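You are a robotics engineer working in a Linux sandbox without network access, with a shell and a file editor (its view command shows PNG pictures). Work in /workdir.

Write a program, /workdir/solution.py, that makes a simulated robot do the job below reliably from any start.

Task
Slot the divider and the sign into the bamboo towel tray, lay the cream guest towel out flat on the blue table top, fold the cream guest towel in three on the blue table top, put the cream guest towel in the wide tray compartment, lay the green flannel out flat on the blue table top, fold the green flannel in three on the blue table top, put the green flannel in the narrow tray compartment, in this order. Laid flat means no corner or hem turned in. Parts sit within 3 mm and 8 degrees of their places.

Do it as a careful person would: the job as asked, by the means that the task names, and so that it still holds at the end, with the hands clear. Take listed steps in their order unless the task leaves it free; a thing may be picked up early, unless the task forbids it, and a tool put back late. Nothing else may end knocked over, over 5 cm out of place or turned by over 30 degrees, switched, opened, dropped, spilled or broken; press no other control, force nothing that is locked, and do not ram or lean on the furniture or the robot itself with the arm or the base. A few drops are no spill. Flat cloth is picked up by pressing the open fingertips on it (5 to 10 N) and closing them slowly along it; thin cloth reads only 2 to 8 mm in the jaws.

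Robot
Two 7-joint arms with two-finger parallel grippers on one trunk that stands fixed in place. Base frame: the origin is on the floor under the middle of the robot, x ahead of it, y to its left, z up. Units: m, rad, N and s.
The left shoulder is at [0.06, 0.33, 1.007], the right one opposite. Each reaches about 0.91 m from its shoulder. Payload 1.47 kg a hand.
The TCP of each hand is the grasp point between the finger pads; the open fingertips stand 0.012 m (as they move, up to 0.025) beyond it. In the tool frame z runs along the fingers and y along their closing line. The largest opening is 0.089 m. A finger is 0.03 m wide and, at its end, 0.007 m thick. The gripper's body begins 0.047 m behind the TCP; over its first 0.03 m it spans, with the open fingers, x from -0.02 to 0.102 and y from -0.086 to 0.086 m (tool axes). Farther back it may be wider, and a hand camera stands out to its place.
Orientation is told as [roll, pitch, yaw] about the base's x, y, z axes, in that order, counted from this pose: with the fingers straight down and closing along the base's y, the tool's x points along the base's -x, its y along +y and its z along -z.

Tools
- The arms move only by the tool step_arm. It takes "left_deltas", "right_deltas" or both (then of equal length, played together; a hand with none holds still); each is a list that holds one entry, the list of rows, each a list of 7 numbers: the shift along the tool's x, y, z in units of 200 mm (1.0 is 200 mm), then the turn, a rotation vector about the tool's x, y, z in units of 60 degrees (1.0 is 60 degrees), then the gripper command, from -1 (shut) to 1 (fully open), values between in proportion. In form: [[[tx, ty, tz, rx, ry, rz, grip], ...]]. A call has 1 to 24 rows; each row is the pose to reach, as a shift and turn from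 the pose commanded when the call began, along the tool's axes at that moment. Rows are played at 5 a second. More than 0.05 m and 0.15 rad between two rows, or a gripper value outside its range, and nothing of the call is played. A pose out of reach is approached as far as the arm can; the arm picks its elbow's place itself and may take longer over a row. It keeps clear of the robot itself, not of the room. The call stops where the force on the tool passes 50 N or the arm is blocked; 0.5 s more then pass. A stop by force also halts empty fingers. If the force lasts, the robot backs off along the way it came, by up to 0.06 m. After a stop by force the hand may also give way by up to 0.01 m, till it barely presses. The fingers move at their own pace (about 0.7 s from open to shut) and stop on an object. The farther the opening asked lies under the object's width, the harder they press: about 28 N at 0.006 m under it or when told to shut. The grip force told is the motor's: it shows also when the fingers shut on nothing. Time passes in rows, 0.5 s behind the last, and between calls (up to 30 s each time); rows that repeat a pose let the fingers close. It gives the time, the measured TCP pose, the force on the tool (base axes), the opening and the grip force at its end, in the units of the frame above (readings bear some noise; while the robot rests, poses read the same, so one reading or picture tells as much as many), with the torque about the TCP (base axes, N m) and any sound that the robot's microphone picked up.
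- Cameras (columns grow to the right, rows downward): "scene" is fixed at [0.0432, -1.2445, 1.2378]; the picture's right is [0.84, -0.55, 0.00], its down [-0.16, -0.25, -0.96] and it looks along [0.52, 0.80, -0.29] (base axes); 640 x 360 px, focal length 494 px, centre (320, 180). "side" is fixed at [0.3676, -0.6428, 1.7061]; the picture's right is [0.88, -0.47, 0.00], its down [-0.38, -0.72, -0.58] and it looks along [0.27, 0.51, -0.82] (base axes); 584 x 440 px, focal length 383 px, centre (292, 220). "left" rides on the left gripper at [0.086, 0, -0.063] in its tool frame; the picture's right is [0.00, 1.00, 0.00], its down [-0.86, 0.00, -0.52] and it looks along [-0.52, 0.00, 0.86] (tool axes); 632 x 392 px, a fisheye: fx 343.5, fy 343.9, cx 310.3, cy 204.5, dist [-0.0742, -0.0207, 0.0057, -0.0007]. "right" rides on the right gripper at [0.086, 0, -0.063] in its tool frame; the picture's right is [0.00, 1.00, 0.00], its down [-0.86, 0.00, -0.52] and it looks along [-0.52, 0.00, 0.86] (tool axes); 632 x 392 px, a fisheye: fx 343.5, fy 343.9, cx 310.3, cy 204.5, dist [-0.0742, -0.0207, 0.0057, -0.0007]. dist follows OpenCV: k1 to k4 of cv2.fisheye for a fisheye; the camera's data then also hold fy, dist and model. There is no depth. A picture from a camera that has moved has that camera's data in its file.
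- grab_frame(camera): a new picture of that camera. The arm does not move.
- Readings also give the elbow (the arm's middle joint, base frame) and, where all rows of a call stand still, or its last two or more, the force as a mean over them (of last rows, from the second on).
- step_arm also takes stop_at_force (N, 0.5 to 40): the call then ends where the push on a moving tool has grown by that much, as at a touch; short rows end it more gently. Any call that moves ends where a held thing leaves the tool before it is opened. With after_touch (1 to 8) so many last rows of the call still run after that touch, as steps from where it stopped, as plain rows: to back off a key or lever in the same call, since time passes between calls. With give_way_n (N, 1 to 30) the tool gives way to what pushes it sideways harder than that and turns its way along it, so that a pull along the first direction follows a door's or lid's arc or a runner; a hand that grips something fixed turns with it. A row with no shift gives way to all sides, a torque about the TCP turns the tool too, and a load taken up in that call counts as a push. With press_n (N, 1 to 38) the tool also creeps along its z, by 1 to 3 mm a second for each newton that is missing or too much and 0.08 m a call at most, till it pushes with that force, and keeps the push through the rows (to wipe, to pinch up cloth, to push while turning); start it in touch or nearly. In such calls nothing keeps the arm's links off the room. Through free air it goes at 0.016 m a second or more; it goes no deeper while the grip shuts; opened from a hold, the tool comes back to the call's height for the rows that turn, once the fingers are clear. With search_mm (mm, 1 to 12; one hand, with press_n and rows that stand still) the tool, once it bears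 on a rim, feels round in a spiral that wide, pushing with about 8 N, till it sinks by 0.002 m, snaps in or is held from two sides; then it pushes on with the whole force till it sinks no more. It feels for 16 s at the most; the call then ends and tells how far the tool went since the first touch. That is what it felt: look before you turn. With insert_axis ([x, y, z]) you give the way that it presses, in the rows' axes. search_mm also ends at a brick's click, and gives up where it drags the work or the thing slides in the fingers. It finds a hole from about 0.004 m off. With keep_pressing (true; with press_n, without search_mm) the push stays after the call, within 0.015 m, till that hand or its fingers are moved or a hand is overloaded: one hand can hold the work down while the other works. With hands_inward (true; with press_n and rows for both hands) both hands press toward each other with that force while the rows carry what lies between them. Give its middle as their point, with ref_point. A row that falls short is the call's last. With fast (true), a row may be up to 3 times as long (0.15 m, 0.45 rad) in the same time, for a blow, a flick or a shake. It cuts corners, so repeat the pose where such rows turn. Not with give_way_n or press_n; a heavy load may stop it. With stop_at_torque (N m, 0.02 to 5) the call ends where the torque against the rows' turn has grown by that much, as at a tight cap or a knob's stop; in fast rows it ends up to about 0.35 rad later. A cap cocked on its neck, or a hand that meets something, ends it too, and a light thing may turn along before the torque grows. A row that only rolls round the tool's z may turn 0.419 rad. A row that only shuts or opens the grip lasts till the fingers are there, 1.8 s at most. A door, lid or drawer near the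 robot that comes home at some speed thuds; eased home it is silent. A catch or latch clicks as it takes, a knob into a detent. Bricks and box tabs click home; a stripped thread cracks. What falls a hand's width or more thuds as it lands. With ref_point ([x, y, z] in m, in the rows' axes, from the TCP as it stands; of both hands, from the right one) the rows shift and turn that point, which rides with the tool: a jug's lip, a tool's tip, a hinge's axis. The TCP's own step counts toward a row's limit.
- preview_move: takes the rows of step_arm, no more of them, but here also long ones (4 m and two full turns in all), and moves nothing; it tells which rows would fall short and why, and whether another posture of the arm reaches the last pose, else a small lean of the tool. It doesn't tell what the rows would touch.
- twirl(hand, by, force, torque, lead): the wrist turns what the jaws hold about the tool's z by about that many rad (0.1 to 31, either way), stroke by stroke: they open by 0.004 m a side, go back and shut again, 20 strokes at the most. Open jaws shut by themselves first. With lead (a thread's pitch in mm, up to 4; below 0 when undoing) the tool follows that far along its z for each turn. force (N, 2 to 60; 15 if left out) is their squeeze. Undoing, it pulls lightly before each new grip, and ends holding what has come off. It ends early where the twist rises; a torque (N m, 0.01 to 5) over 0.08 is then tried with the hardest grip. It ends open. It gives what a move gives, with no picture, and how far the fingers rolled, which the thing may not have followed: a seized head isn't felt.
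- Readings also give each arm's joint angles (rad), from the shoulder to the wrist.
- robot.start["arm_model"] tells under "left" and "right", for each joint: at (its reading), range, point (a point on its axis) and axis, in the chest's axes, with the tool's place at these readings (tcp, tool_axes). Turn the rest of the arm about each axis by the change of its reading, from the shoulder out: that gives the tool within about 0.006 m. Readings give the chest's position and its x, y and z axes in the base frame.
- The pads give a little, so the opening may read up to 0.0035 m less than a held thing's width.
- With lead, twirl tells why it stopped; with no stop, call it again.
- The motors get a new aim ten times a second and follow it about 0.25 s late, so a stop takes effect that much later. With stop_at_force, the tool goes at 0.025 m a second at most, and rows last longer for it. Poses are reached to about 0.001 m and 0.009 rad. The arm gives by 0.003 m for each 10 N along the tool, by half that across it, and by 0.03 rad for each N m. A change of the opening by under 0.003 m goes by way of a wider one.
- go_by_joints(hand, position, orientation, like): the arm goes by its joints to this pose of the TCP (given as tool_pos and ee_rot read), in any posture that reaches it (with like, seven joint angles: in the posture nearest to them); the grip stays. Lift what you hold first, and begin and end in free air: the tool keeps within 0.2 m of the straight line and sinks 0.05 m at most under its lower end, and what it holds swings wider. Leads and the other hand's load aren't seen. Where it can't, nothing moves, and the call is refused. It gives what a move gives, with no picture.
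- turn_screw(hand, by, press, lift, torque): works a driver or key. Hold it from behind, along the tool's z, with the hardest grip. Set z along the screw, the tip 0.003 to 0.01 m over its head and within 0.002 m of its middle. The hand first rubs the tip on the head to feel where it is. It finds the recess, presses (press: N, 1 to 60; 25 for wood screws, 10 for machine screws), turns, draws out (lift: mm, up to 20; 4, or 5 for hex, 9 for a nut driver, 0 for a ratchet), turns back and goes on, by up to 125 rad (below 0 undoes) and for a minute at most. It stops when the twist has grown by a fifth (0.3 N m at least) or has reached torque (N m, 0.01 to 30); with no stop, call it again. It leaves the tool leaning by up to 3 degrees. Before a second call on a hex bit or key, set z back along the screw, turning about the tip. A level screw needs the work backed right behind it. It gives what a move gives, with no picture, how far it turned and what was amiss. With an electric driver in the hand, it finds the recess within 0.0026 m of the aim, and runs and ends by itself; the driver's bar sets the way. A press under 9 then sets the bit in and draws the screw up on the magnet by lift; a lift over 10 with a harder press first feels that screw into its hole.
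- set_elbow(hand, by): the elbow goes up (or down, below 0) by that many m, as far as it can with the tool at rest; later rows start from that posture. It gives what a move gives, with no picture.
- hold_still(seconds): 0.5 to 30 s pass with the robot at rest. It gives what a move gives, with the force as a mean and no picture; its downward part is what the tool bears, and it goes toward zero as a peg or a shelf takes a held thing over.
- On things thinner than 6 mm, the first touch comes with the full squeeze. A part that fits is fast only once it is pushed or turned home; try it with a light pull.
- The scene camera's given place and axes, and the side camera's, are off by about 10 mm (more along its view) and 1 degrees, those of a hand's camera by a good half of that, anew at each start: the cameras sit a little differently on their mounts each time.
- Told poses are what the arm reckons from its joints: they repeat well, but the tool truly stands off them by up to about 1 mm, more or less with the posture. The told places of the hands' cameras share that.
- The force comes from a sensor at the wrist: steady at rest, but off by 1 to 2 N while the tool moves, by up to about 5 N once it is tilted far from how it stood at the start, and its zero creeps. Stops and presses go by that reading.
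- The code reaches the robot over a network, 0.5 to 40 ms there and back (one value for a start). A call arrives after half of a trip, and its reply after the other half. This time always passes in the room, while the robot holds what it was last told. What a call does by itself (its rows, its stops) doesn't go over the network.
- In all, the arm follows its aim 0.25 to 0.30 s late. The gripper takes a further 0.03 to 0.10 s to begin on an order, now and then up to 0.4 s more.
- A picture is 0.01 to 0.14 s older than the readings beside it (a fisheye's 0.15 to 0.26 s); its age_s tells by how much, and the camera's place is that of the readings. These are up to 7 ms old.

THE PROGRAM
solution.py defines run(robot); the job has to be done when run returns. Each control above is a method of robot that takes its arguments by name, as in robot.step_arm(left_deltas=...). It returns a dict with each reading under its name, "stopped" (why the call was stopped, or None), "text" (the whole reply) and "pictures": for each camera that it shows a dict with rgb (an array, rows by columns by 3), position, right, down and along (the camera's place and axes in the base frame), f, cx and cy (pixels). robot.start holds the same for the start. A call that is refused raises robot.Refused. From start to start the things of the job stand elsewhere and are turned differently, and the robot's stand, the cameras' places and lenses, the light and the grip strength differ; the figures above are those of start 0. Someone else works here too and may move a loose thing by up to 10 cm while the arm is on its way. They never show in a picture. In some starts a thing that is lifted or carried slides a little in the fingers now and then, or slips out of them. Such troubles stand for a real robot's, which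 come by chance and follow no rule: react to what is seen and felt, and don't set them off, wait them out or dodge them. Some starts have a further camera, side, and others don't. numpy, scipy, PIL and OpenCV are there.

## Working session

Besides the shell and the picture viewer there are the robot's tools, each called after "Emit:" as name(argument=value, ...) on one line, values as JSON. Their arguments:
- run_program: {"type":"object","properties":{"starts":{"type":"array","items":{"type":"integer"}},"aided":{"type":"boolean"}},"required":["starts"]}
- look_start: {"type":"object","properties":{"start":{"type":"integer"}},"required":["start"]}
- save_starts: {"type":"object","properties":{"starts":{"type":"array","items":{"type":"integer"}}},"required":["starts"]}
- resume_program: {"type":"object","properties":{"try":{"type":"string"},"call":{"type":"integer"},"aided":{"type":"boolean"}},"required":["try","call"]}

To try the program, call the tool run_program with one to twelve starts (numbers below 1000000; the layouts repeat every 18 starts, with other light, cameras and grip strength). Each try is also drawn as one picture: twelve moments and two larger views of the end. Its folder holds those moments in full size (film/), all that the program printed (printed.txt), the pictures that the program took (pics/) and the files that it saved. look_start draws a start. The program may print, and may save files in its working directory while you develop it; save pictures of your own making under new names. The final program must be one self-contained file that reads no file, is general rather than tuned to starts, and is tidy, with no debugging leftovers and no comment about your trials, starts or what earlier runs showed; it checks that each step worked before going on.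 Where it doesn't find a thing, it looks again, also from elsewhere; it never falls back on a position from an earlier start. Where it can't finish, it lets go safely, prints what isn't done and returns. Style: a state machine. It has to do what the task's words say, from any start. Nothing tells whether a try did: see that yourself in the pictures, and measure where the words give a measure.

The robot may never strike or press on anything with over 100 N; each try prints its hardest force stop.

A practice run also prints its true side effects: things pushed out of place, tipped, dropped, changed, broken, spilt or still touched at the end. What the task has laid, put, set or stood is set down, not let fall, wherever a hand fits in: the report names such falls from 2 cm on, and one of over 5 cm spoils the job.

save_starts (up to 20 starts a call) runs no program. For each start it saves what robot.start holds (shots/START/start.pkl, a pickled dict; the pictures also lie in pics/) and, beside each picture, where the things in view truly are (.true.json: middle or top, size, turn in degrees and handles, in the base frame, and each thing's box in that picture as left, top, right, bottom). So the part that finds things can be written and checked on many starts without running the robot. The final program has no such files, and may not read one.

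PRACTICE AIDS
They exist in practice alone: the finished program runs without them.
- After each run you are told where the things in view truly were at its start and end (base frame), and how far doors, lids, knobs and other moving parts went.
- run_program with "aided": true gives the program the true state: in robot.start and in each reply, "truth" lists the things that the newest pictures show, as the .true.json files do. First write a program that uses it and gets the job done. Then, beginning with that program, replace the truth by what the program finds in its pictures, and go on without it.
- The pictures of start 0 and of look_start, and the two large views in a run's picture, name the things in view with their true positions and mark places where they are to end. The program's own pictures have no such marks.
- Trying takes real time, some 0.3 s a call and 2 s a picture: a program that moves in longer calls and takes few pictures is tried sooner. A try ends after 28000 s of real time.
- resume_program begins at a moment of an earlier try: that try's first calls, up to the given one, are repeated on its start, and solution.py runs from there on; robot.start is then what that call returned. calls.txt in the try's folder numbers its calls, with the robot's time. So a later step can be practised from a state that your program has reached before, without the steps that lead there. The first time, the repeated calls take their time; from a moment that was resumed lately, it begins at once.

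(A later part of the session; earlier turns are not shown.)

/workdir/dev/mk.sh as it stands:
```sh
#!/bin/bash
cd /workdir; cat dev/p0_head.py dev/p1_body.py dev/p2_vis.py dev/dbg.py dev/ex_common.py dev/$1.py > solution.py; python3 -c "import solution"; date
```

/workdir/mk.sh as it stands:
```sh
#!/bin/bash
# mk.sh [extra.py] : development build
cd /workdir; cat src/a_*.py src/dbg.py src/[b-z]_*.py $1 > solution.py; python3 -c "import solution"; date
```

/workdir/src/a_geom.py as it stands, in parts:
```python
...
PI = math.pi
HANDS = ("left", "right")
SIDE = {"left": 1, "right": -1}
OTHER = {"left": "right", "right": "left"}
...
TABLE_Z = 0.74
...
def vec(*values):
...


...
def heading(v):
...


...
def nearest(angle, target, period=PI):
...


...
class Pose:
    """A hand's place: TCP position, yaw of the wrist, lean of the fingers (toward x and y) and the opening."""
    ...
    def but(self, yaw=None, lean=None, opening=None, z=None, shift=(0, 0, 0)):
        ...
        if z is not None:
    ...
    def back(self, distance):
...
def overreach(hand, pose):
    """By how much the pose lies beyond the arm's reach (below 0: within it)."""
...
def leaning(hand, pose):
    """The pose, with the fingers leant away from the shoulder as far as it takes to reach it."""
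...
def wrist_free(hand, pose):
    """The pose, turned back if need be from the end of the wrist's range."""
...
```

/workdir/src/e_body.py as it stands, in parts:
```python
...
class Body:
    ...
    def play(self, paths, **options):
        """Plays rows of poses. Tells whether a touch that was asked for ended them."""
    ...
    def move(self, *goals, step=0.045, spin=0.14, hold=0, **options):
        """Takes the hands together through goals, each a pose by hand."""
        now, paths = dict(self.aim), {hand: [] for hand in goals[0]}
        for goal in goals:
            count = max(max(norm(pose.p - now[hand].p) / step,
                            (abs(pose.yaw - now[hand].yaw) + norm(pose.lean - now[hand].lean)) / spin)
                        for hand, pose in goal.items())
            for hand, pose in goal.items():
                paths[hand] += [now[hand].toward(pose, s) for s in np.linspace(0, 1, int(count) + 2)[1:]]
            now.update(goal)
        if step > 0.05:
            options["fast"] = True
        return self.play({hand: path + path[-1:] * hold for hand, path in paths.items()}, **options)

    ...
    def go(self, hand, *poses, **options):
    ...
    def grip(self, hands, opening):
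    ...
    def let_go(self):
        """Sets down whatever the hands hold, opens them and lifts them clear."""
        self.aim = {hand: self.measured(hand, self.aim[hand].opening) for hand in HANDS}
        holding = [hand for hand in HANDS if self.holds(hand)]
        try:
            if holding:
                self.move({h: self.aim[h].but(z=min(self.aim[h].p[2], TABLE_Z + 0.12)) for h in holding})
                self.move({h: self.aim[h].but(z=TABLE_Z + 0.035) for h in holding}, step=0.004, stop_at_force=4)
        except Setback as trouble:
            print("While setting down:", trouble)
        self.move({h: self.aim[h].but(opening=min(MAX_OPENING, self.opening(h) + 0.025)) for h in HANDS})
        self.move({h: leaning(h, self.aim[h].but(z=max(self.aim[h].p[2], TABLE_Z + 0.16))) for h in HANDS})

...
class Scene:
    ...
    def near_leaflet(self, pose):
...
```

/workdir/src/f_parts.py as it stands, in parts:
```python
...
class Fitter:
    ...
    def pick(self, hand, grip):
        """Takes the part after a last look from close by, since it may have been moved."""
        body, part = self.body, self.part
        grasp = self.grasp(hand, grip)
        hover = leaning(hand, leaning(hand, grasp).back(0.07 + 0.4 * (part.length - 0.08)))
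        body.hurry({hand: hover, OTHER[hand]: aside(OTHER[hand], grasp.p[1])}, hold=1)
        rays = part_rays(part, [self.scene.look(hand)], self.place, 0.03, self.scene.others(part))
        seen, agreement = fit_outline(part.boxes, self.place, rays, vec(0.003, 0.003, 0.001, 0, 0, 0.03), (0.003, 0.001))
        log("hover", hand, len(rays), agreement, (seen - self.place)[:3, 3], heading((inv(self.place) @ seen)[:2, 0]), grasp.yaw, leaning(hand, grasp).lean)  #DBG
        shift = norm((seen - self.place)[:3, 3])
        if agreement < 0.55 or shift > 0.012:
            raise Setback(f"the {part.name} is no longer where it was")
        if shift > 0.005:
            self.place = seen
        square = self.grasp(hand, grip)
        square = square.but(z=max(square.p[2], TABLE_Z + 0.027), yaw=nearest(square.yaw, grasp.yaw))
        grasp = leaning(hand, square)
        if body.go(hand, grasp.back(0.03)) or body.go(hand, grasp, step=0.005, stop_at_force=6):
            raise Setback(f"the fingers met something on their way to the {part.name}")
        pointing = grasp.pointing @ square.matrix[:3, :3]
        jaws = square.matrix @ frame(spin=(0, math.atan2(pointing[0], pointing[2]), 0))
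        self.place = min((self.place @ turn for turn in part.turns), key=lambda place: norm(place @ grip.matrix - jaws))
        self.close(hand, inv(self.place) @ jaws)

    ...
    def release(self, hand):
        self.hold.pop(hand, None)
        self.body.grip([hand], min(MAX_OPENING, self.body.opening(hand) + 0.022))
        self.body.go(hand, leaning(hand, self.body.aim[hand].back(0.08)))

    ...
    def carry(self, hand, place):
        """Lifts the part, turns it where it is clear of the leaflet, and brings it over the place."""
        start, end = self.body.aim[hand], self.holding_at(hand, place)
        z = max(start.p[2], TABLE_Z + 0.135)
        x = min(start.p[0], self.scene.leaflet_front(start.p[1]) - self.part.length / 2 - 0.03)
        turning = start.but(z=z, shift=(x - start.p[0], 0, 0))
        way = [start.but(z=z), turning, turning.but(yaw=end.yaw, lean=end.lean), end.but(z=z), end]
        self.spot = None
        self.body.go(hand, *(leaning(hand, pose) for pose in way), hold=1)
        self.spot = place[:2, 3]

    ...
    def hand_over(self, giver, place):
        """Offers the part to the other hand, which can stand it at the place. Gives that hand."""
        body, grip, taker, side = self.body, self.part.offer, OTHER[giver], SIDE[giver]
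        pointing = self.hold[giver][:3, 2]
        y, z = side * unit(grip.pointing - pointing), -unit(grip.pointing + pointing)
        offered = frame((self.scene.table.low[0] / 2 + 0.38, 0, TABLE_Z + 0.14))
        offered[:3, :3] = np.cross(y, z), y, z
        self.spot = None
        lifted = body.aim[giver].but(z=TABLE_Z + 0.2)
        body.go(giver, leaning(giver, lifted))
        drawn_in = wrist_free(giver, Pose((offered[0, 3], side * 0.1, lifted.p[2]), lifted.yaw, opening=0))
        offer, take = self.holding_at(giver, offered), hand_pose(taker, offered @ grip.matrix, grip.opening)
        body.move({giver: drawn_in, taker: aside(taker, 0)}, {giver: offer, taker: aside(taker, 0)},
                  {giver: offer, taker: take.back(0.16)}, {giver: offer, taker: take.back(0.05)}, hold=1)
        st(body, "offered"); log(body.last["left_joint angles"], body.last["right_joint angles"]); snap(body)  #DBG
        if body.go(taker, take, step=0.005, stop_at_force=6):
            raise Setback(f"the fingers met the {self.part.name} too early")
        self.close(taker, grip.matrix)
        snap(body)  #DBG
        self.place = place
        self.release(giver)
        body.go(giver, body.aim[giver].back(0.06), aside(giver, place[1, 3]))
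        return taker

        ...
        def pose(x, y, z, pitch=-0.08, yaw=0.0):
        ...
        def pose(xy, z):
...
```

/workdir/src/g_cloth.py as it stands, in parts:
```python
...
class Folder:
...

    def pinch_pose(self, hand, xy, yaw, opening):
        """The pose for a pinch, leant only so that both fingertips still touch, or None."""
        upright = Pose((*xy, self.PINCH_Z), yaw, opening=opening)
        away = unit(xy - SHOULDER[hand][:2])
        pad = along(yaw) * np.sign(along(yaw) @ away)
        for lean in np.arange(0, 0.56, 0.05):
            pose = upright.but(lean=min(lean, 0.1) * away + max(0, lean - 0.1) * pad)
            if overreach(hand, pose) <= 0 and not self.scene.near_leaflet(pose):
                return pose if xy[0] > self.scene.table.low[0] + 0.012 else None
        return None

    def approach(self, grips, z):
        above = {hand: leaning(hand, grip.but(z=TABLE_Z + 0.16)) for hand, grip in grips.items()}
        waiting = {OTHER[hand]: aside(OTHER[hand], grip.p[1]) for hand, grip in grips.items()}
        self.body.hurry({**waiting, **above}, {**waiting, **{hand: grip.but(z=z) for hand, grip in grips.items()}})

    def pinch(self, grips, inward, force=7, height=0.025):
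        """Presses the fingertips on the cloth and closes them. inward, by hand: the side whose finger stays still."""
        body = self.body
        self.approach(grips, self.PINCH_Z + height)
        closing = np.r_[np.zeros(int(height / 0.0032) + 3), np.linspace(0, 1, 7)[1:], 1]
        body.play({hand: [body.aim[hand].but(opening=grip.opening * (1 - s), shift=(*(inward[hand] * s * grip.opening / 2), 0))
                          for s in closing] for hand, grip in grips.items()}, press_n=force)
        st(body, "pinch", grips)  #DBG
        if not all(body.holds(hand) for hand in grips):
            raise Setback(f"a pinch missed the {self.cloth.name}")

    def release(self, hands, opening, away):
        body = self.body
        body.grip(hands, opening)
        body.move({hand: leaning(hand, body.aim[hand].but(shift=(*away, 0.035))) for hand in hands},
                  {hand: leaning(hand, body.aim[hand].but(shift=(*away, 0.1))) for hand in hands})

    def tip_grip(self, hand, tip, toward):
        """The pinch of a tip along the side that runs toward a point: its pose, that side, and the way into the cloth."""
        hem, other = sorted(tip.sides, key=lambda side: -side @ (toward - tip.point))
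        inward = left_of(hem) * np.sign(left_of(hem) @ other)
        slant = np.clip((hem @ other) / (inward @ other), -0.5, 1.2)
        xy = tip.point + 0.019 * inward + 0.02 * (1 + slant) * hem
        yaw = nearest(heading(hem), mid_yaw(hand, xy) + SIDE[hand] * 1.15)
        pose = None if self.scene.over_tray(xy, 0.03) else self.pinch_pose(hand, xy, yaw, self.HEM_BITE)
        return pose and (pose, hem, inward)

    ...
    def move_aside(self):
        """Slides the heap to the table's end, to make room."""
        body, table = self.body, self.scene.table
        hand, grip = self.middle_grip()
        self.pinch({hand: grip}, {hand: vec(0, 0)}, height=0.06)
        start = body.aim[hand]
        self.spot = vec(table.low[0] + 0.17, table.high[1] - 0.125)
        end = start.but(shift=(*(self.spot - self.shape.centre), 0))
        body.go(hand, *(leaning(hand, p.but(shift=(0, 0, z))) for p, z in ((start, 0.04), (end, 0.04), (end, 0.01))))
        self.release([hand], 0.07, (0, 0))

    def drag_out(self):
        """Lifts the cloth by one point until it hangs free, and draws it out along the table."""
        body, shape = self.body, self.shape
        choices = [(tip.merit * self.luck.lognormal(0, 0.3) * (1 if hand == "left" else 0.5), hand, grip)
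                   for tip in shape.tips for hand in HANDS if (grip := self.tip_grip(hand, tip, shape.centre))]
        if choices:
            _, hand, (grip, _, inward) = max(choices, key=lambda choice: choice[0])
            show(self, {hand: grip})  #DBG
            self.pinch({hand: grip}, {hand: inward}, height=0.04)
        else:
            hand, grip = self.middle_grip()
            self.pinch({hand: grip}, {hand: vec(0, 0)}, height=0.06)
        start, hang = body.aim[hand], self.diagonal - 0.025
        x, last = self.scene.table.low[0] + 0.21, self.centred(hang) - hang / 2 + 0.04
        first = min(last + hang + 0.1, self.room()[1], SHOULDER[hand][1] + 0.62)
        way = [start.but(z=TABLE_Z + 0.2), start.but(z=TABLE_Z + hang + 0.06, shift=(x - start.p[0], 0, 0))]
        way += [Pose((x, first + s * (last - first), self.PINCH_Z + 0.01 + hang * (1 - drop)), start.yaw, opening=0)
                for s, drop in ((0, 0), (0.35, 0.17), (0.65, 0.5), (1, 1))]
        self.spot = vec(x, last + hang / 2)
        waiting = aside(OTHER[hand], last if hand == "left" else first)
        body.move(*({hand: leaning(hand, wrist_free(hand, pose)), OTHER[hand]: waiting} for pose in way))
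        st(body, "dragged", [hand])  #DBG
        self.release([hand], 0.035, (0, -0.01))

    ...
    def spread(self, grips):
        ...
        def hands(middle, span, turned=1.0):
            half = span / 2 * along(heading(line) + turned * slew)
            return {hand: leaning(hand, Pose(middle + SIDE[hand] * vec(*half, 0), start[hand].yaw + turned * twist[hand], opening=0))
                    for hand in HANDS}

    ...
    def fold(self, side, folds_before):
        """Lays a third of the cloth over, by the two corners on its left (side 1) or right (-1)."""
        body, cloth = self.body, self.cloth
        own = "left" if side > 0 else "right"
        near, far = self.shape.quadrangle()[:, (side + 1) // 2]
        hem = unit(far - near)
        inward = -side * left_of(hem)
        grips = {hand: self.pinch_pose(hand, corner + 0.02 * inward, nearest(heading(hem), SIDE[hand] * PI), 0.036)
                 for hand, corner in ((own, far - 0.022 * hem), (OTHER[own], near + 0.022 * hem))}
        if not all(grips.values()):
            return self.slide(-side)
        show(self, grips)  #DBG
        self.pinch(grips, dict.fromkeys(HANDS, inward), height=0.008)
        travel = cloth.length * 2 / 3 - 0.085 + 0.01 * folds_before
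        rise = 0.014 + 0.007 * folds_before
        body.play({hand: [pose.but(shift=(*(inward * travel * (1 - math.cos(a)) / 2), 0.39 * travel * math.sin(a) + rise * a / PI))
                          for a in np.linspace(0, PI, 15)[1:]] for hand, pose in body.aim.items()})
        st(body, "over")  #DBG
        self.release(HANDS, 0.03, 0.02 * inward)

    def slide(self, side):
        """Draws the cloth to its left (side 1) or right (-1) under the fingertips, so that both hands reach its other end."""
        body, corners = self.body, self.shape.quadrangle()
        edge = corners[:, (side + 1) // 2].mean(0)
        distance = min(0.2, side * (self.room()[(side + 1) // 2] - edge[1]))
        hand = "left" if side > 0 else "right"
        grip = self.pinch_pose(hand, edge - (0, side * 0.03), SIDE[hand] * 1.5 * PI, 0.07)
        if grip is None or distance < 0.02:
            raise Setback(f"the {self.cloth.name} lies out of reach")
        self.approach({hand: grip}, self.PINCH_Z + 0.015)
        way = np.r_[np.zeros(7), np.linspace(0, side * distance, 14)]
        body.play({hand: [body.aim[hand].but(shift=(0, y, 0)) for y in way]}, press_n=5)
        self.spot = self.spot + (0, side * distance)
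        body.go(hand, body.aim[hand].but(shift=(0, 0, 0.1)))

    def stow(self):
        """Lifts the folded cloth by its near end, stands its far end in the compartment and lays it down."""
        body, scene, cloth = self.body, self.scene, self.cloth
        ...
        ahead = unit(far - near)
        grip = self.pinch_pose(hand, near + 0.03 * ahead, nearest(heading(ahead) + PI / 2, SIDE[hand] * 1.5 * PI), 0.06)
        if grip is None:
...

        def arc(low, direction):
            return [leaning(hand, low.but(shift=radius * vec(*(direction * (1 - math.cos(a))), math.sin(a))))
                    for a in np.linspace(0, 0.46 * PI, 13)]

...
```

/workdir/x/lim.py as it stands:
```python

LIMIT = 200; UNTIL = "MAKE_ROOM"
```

```bash
cd /workdir; cat > /tmp/ed.py <<'E'
def sub(f,*pairs):
    f='/workdir/src/'+f; s=open(f).read()
    for a,b in zip(pairs[::2],pairs[1::2]):
        assert s.count(a)==1,(f,s.count(a),a)
        s=s.replace(a,b)
    open(f,'w').write(s)
E
cp /tmp/ed.py t/ed.py; python3 - <<'E'
import sys; sys.path.insert(0,'t')
from ed import sub
sub('e_body.py',
'''        """Takes the hands together through goals, each a pose by hand."""
        now, paths = dict(self.aim), {hand: [] for hand in goals[0]}
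        for goal in goals:
''','''        """Takes the hands together through goals, each a pose by hand, leaning them where their reach needs it."""
        now, paths = dict(self.aim), {hand: [] for hand in goals[0]}
        for goal in goals:
            goal = {hand: leaning(hand, pose) for hand, pose in goal.items()}
''',
'self.move({h: leaning(h, self.aim[h].but(z=max(self.aim[h].p[2], TABLE_Z + 0.16))) for h in HANDS})','self.move({h: self.aim[h].but(z=max(self.aim[h].p[2], TABLE_Z + 0.16)) for h in HANDS})')
sub('f_parts.py',
'self.body.go(hand, leaning(hand, self.body.aim[hand].back(0.08)))','self.body.go(hand, self.body.aim[hand].back(0.08))',
'''        way = [start.but(z=z), turning, turning.but(yaw=end.yaw, lean=end.lean), end.but(z=z), end]
        self.spot = None
        self.body.go(hand, *(leaning(hand, pose) for pose in way), hold=1)''','''        self.spot = None
        self.body.go(hand, start.but(z=z), turning, turning.but(yaw=end.yaw, lean=end.lean), end.but(z=z), end, hold=1)''',
'body.go(giver, leaning(giver, lifted))','body.go(giver, lifted)',
'hover = leaning(hand, leaning(hand, grasp).back(0.07 + 0.4 * (part.length - 0.08)))','hover = leaning(hand, grasp).back(0.07 + 0.4 * (part.length - 0.08))')
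sub('g_cloth.py',
'''    def pinch_pose(self, hand, xy, yaw, opening):
        """The pose for a pinch, leant only so that both fingertips still touch, or None."""''','''    def pinch_pose(self, hand, xy, yaw, opening, travel=(0, 0)):
        """The pose for a pinch, or None. It leans as its reach needs, also after a travel, but both fingertips touch."""''',
'if overreach(hand, pose) <= 0 and not self.scene.near_leaflet(pose):','if all(overreach(hand, p) <= 0 and not self.scene.near_leaflet(p) for p in (pose, pose.but(shift=(*travel, 0.02)))):',
'above = {hand: leaning(hand, grip.but(z=TABLE_Z + 0.16)) for','above = {hand: grip.but(z=TABLE_Z + 0.16) for',
'''        closing = np.r_[np.zeros(int(height / 0.0032) + 3), np.linspace(0, 1, 7)[1:], 1]
''','''        body.play({hand: [body.aim[hand]] * int(height / 0.0032) for hand in grips}, press_n=force)
        closing = np.r_[0, 0, np.linspace(0, 1, 7), 1]
''',
'''        body.move({hand: leaning(hand, body.aim[hand].but(shift=(*away, 0.035))) for hand in hands},
                  {hand: leaning(hand, body.aim[hand].but(shift=(*away, 0.1))) for hand in hands})''','''        body.move(*({hand: body.aim[hand].but(shift=(*away, z)) for hand in hands} for z in (0.035, 0.1)))''',
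'body.go(hand, *(leaning(hand, p.but(shift=(0, 0, z))) for p, z in','body.go(hand, *(p.but(shift=(0, 0, z)) for p, z in',
'{hand: leaning(hand, wrist_free(hand, pose)), OTHER[hand]: waiting}','{hand: wrist_free(hand, pose), OTHER[hand]: waiting}',
'''            return {hand: leaning(hand, Pose(middle + SIDE[hand] * vec(*half, 0), start[hand].yaw + turned * twist[hand], opening=0))
                    for hand in HANDS}''','''            return {hand: Pose(middle + SIDE[hand] * vec(*half, 0), start[hand].yaw + turned * twist[hand], opening=0) for hand in HANDS}''',
'''            return [leaning(hand, low.but(shift=radius * vec(*(direction * (1 - math.cos(a))), math.sin(a))))
                    for a in np.linspace(0, 0.46 * PI, 13)]''','''            return [low.but(shift=radius * vec(*(direction * (1 - math.cos(a))), math.sin(a))) for a in np.linspace(0, 0.46 * PI, 13)]''')
E
echo '
LIMIT = 480; ONCE = True' > x/lim.py; ./mk.sh x/lim.py; time python3 t/mock.py | grep -v '^--'
```

```text
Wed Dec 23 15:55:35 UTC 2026
===== 0.72 -0.2
[0.557 0.   ] None
   !! overreach right [ 0.704 -0.033  0.847] 0.005
   !! overreach right [ 0.704 -0.015  0.838] 0.012
   !! overreach right [0.704 0.001 0.827] 0.018
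   !! overreach right [0.704 0.013 0.814] 0.022
   !! overreach right [0.704 0.02  0.799] 0.024
   !! overreach right [0.704 0.022 0.783] 0.024
None
   !! overreach left [ 0.695 -0.001  0.855] 0.013
   !! overreach left [ 0.704 -0.018  0.847] 0.028
   !! overreach left [ 0.711 -0.033  0.835] 0.04
   !! overreach left [ 0.717 -0.044  0.822] 0.048
   !! overreach left [ 0.72  -0.05   0.806] 0.053
   !! overreach left [ 0.721 -0.053  0.79 ] 0.055
   !! overreach left [ 0.721 -0.053  0.79 ] 0.025
None
[0.557 0.   ] 0
1
2
===== 0.77 -0.05
   !! overreach left [0.775 0.291 0.769] 0.006
   !! overreach left [0.778 0.292 0.769] 0.009
   !! overreach left [0.778 0.292 0.769] 0.009
[0.607 0.   ] 0
   !! overreach right [ 0.725 -0.075  0.852] 0.009
   !! overreach right [ 0.725 -0.054  0.851] 0.017
   !! overreach right [ 0.725 -0.033  0.847] 0.024
   !! overreach right [ 0.725 -0.015  0.838] 0.031
   !! overreach right [0.725 0.001 0.827] 0.036
   !! overreach right [0.725 0.012 0.814] 0.04
   !! overreach right [0.725 0.02  0.799] 0.043
   !! overreach right [0.725 0.022 0.783] 0.043
   !! overreach right [0.725 0.022 0.783] 0.021
1
   !! overreach left [0.728 0.094 0.856] 0.006
   !! overreach left [0.729 0.072 0.859] 0.015
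   !! overreach left [0.729 0.049 0.859] 0.023
   !! overreach left [0.73  0.027 0.855] 0.032
   !! overreach left [0.73  0.008 0.847] 0.039
   !! overreach left [ 0.73  -0.009  0.835] 0.045
   !! overreach left [ 0.731 -0.021  0.822] 0.05
   !! overreach left [ 0.731 -0.028  0.806] 0.052
   !! overreach left [ 0.731 -0.031  0.79 ] 0.052
   !! overreach left [ 0.731 -0.031  0.79 ] 0.025
2
[0.607 0.   ] 0
   !! overreach right [ 0.725 -0.063  0.814] 0.009
   !! overreach right [ 0.725 -0.052  0.816] 0.014
   !! overreach right [ 0.725 -0.04   0.816] 0.018
   !! overreach right [ 0.725 -0.03   0.814] 0.022
   !! overreach right [ 0.725 -0.02   0.81 ] 0.026
   !! overreach right [ 0.725 -0.012  0.805] 0.029
   !! overreach right [ 0.725 -0.006  0.798] 0.031
   !! overreach right [ 0.725 -0.002  0.791] 0.032
   !! overreach right [ 0.725 -0.001  0.783] 0.033
1
   !! overreach left [0.725 0.071 0.816] 0.006
   !! overreach left [0.725 0.059 0.82 ] 0.011
   !! overreach left [0.725 0.047 0.823] 0.016
   !! overreach left [0.725 0.034 0.823] 0.021
   !! overreach left [0.725 0.022 0.822] 0.026
   !! overreach left [0.725 0.012 0.818] 0.03
   !! overreach left [0.725 0.003 0.813] 0.033
   !! overreach left [ 0.725 -0.004  0.806] 0.036
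   !! overreach left [ 0.725 -0.008  0.798] 0.037
   !! overreach left [ 0.725 -0.009  0.79 ] 0.037
   !! overreach left [ 0.725 -0.009  0.79 ] 0.018
2
===== 0.67 0.15
[0.507 0.192] 0
   !! overreach right [0.625 0.117 0.852] 0.017
   !! overreach right [0.625 0.138 0.851] 0.03
   !! overreach right [0.625 0.159 0.847] 0.043
   !! overreach right [0.625 0.177 0.838] 0.054
   !! overreach right [0.625 0.193 0.827] 0.063
   !! overreach right [0.625 0.204 0.814] 0.07
   !! overreach right [0.625 0.212 0.799] 0.074
   !! overreach right [0.625 0.214 0.783] 0.075
   !! overreach right [0.625 0.214 0.783] 0.047
   !! overreach right [0.625 0.214 0.783] 0.021
1
2
[0.507 0.122] 0
   !! overreach right [0.625 0.11  0.805] 0.008
   !! overreach right [0.625 0.116 0.798] 0.011
   !! overreach right [0.625 0.12  0.791] 0.013
   !! overreach right [0.625 0.121 0.783] 0.014
1
2
===== 0.57 -0.35
[ 0.407 -0.082] None
None
None
[ 0.407 -0.012] 0
1
2
===== 0.62 0
[0.457 0.042] 0
1
2
[0.457 0.   ] 0
1
2
real	0m32.795s
user	0m31.382s
sys	0m1.791s
```

```bash
cd /workdir; python3 - <<'E'
import sys; sys.path.insert(0,'t')
from ed import sub
sub('g_cloth.py',
'def approach(self, grips, z):','def approach(self, grips, height):',
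'{hand: grip.but(z=z) for hand, grip in grips.items()}})','{hand: grip.back(height) for hand, grip in grips.items()}})',
'self.approach(grips, self.PINCH_Z + height)','self.approach(grips, height)',
'self.approach({hand: grip}, self.PINCH_Z + 0.015)','self.approach({hand: grip}, 0.015)',
'self.pinch_pose(hand, xy, yaw, self.HEM_BITE)','self.pinch_pose(hand, xy, yaw, self.HEM_BITE, 0.02 * inward)',
'''        grips = {hand: self.pinch_pose(hand, corner + 0.02 * inward, nearest(heading(hem), SIDE[hand] * PI), 0.036)
''','''        travel = cloth.length * 2 / 3 - 0.085 + 0.01 * folds_before
        grips = {hand: self.pinch_pose(hand, corner + 0.02 * inward, nearest(heading(hem), SIDE[hand] * PI), 0.036, (travel + 0.02) * inward)
''',
'''        travel = cloth.length * 2 / 3 - 0.085 + 0.01 * folds_before
        rise''','''        rise''',
'SIDE[hand] * 1.5 * PI), 0.06)','SIDE[hand] * 1.5 * PI), 0.06, 0.03 * ahead)')
E
./mk.sh x/lim.py; time python3 t/mock.py | grep -v '^--'
```

```text
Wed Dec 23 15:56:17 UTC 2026
===== 0.72 -0.2
[0.557 0.   ] None
None
None
[0.557 0.   ] 0
1
2
===== 0.77 -0.05
[0.607 0.   ] 0
1
2
[0.607 0.   ] 0
1
2
===== 0.67 0.15
[0.507 0.192] 0
1
2
[0.507 0.122] 0
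1
2
===== 0.57 -0.35
[ 0.407 -0.082] None
None
None
[ 0.407 -0.012] 0
1
2
===== 0.62 0
[0.457 0.042] 0
1
2
[0.457 0.   ] 0
1
2
real	0m29.751s
user	0m28.203s
sys	0m1.964s
```

Emit:
run_program(starts=[0,3,6,8,11,12], aided=true)

```text
start 0: the program ran to its end; ended at 501 s after 309 calls; force stops 0; side effects: none; picture: runs/013_start0/film.png
truly, at the start (base frame, m): dark divider middle [0.717, -0.055, 0.762], turned 65.0 degrees; towel sign middle [0.7, 0.081, 0.78], turned -89.0 degrees; cream guest towel middle [0.789, 0.413, 0.764], its own corners [[0.762, 0.489, 0.743], [0.729, 0.391, 0.743], [0.803, 0.268, 0.743], [0.764, 0.491, 0.793]], 22% lying open; blue table top top [0.77, -0.05, 0.74], turned -90.0 degrees; wide tray compartment top [0.665, -0.358, 0.746], turned -90.0 degrees; green flannel middle [0.569, 0.388, 0.763], its own corners [[0.605, 0.372, 0.743], [0.556, 0.286, 0.749], [0.491, 0.319, 0.748], [0.657, 0.437, 0.755]], 30% lying open; narrow tray compartment top [0.665, -0.519, 0.746], turned -90.0 degrees
truly, at the end (base frame, m): dark divider middle [0.662, -0.45, 0.768], turned 90.0 degrees; towel sign middle [0.842, -0.369, 0.786], turned -90.0 degrees; cream guest towel middle [0.639, -0.356, 0.758], its own corners [[0.506, -0.3, 0.766], [0.776, -0.312, 0.766], [0.771, -0.436, 0.766], [0.504, -0.412, 0.756]], 32% lying open; blue table top top [0.77, -0.05, 0.74], turned -90.0 degrees; wide tray compartment top [0.661, -0.357, 0.746], turned -90.0 degrees; green flannel middle [0.551, 0.034, 0.747], its own corners [[0.711, 0.145, 0.761], [0.467, 0.123, 0.745], [0.464, -0.139, 0.744], [0.459, 0.103, 0.745]], 51% lying open; narrow tray compartment top [0.661, -0.518, 0.746], turned -90.0 degrees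; bamboo towel tray middle [0.675, -0.424, 0.76], turned -90.0 degrees
Not done: the green flannel is not in its place in the tray

start 3: the program ran to its end; ended at 499 s after 318 calls; force stops 0; side effects: none; picture: runs/013_start3/film.png
truly, at the start (base frame, m): dark divider middle [0.661, 0.114, 0.762], turned -123.0 degrees; towel sign middle [0.711, 0.328, 0.78], turned -129.0 degrees; cream guest towel middle [0.676, 0.612, 0.765], its own corners [[0.664, 0.687, 0.743], [0.606, 0.601, 0.743], [0.663, 0.467, 0.743], [0.655, 0.691, 0.793]], 23% lying open; blue table top top [0.67, 0.15, 0.74], turned -90.0 degrees; wide tray compartment top [0.565, -0.158, 0.746], turned -90.0 degrees; green flannel middle [0.455, 0.505, 0.762], its own corners [[0.492, 0.482, 0.744], [0.429, 0.413, 0.745], [0.365, 0.444, 0.746], [0.548, 0.532, 0.755]], 30% lying open; narrow tray compartment top [0.565, -0.319, 0.746], turned -90.0 degrees; bamboo towel tray middle [0.579, -0.225, 0.76], turned -90.0 degrees
truly, at the end (base frame, m): dark divider middle [0.561, -0.25, 0.768], turned -90.0 degrees; towel sign middle [0.742, -0.168, 0.786], turned -89.0 degrees; cream guest towel middle [0.535, -0.153, 0.757], its own corners [[0.67, -0.238, 0.76], [0.404, -0.218, 0.761], [0.404, -0.098, 0.766], [0.671, -0.115, 0.764]], 35% lying open; blue table top top [0.67, 0.15, 0.74], turned -90.0 degrees; wide tray compartment top [0.561, -0.156, 0.746], turned -90.0 degrees; green flannel middle [0.422, 0.122, 0.747], its own corners [[0.38, 0.287, 0.75], [0.513, 0.084, 0.751], [0.438, -0.059, 0.755], [0.548, 0.172, 0.747]], 57% lying open; narrow tray compartment top [0.561, -0.317, 0.746], turned -90.0 degrees; bamboo towel tray middle [0.575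, -0.224, 0.76], turned -90.0 degrees
Not done: the green flannel is not in its place in the tray

start 6: the program ran to its end; ended at 497 s after 325 calls; force stops 0; side effects: none; picture: runs/013_start6/film.png
truly, at the start (base frame, m): dark divider middle [0.493, -0.42, 0.762], turned -51.0 degrees; towel sign middle [0.571, -0.18, 0.78], turned -72.0 degrees; cream guest towel middle [0.571, 0.1, 0.763], its own corners [[0.569, 0.171, 0.743], [0.505, 0.091, 0.743], [0.546, -0.045, 0.743], [0.555, 0.177, 0.788]], 23% lying open; blue table top top [0.57, -0.35, 0.74], turned -90.0 degrees; wide tray compartment top [0.465, -0.658, 0.746], turned -90.0 degrees; green flannel middle [0.384, -0.011, 0.761], its own corners [[0.426, -0.021, 0.744], [0.391, -0.108, 0.744], [0.322, -0.093, 0.747], [0.463, 0.048, 0.752]], 29% lying open; narrow tray compartment top [0.465, -0.819, 0.746], turned -90.0 degrees; bamboo towel tray middle [0.479, -0.725, 0.76], turned -90.0 degrees
truly, at the end (base frame, m): dark divider middle [0.464, -0.75, 0.768], turned -90.0 degrees; towel sign middle [0.645, -0.669, 0.786], turned -90.0 degrees; cream guest towel middle [0.389, -0.083, 0.743], its own corners [[0.248, 0.122, 0.749], [0.519, 0.127, 0.749], [0.526, -0.291, 0.743], [0.251, -0.292, 0.748]], 100% lying open; blue table top top [0.57, -0.35, 0.74], turned -90.0 degrees; wide tray compartment top [0.464, -0.657, 0.746], turned -90.0 degrees; green flannel middle [0.388, 0.26, 0.757], its own corners [[0.474, 0.217, 0.743], [0.416, 0.155, 0.747], [0.368, 0.192, 0.743], [0.465, 0.315, 0.765]], 30% lying open; narrow tray compartment top [0.464, -0.818, 0.746], turned -90.0 degrees
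SPREAD: a pose was out of reach
SPREAD: stopped in row 5 (right hand): the arm was blocked; the commanded pose is now the measured one
While setting down: stopped in row 1 (left hand): the arm was blocked (arm near the other arm); the commanded pose is now the measured one
Not done: the cream guest towel is not in its place in the tray, the green flannel is not in its place in the tray

start 8: the program ran to its end; ended at 492 s after 329 calls; force stops 0; side effects: none; picture: runs/013_start8/film.png
truly, at the start (base frame, m): dark divider middle [0.734, -0.227, 0.762], turned 144.0 degrees; towel sign middle [0.8, 0.011, 0.78], turned -72.0 degrees; cream guest towel middle [0.755, 0.245, 0.763], its own corners [[0.761, 0.328, 0.743], [0.688, 0.252, 0.743], [0.706, 0.107, 0.743], [0.764, 0.324, 0.788]], 23% lying open; blue table top top [0.72, -0.2, 0.74], turned -90.0 degrees; wide tray compartment top [0.615, -0.508, 0.746], turned -90.0 degrees; green flannel middle [0.526, 0.2, 0.762], its own corners [[0.565, 0.203, 0.743], [0.561, 0.104, 0.75], [0.495, 0.1, 0.748], [0.568, 0.295, 0.751]], 32% lying open; narrow tray compartment top [0.615, -0.669, 0.746], turned -90.0 degrees; bamboo towel tray middle [0.629, -0.575, 0.76], turned -90.0 degrees
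truly, at the end (base frame, m): dark divider middle [0.609, -0.601, 0.768], turned 90.0 degrees; towel sign middle [0.79, -0.521, 0.786], turned -89.0 degrees; cream guest towel middle [0.589, -0.486, 0.76], its own corners [[0.467, -0.571, 0.759], [0.719, -0.561, 0.751], [0.722, -0.442, 0.774], [0.466, -0.473, 0.755]], 31% lying open; blue table top top [0.72, -0.2, 0.74], turned -90.0 degrees; wide tray compartment top [0.609, -0.508, 0.746], turned -90.0 degrees; green flannel middle [0.539, -0.003, 0.743], its own corners [[0.675, 0.127, 0.746], [0.41, 0.132, 0.745], [0.402, -0.13, 0.743], [0.658, -0.134, 0.756]], 98% lying open; narrow tray compartment top [0.609, -0.669, 0.746], turned -90.0 degrees
FOLD: a pose was out of reach
FOLD: a pose was out of reach
FOLD: a pose was out of reach
SPREAD: a pose was out of reach
SPREAD: a pose was out of reach
Not done: the green flannel is not in its place in the tray

start 11: the program ran to its end; ended at 490 s after 304 calls; force stops 0; side effects: none; picture: runs/013_start11/film.png
truly, at the start (base frame, m): dark divider middle [0.552, -0.02, 0.762], turned 20.0 degrees; towel sign middle [0.574, 0.202, 0.78], turned -59.0 degrees; cream guest towel middle [0.615, 0.402, 0.763], its own corners [[0.618, 0.483, 0.743], [0.547, 0.405, 0.743], [0.56, 0.265, 0.743], [0.617, 0.485, 0.78]], 23% lying open; blue table top top [0.62, 0.0, 0.74], turned -90.0 degrees; wide tray compartment top [0.515, -0.308, 0.746], turned -90.0 degrees; green flannel middle [0.407, 0.434, 0.763], its own corners [[0.451, 0.443, 0.746], [0.446, 0.347, 0.746], [0.384, 0.33, 0.746], [0.453, 0.518, 0.752]], 30% lying open; narrow tray compartment top [0.515, -0.469, 0.746], turned -90.0 degrees; bamboo towel tray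 middle [0.529, -0.375, 0.76], turned -90.0 degrees
truly, at the end (base frame, m): dark divider middle [0.511, -0.4, 0.768], turned -90.0 degrees; towel sign middle [0.691, -0.317, 0.786], turned -90.0 degrees; cream guest towel middle [0.441, 0.09, 0.745], its own corners [[0.297, 0.241, 0.745], [0.573, 0.256, 0.743], [0.576, 0.109, 0.754], [0.299, 0.097, 0.752]], 68% lying open; blue table top top [0.62, 0.0, 0.74], turned -90.0 degrees; wide tray compartment top [0.511, -0.306, 0.746], turned -90.0 degrees; green flannel middle [0.443, 0.616, 0.756], its own corners [[0.518, 0.574, 0.743], [0.501, 0.528, 0.764], [0.431, 0.524, 0.747], [0.483, 0.691, 0.747]], 32% lying open; narrow tray compartment top [0.512, -0.467, 0.746], turned -90.0 degrees; towel tray leaflet middle [0.829, 0.05, 0.873], turned -98.0 degrees
SPREAD: a pinch missed the cream guest towel
Not done: the cream guest towel is not in its place in the tray, the green flannel is not in its place in the tray

start 12: the program ran to its end; ended at 497 s after 303 calls; force stops 0; side effects: none; picture: runs/013_start12/film.png
truly, at the start (base frame, m): dark divider middle [0.613, -0.244, 0.762], turned -145.0 degrees; towel sign middle [0.69, 0.005, 0.78], turned -105.0 degrees; cream guest towel middle [0.665, 0.202, 0.763], its own corners [[0.668, 0.283, 0.743], [0.597, 0.205, 0.743], [0.61, 0.065, 0.743], [0.667, 0.285, 0.78]], 23% lying open; blue table top top [0.67, -0.2, 0.74], turned -90.0 degrees; wide tray compartment top [0.565, -0.508, 0.746], turned -90.0 degrees; green flannel middle [0.487, 0.152, 0.763], its own corners [[0.524, 0.133, 0.745], [0.467, 0.056, 0.748], [0.415, 0.081, 0.747], [0.577, 0.188, 0.757]], 28% lying open; narrow tray compartment top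 [0.565, -0.669, 0.746], turned -90.0 degrees
truly, at the end (base frame, m): dark divider middle [0.565, -0.601, 0.768], turned -90.0 degrees; towel sign middle [0.746, -0.519, 0.786], turned -89.0 degrees; cream guest towel middle [0.539, -0.518, 0.758], its own corners [[0.676, -0.438, 0.763], [0.407, -0.449, 0.765], [0.408, -0.56, 0.767], [0.678, -0.552, 0.761]], 32% lying open; blue table top top [0.67, -0.2, 0.74], turned -90.0 degrees; wide tray compartment top [0.565, -0.507, 0.746], turned -90.0 degrees; green flannel middle [0.485, 0.002, 0.743], its own corners [[0.618, 0.136, 0.743], [0.616, -0.13, 0.743], [0.356, -0.132, 0.743], [0.352, 0.131, 0.745]], 99% lying open; narrow tray compartment top [0.565, -0.668, 0.746], turned -90.0 degrees
Not done: the green flannel is not in its place in the tray
```

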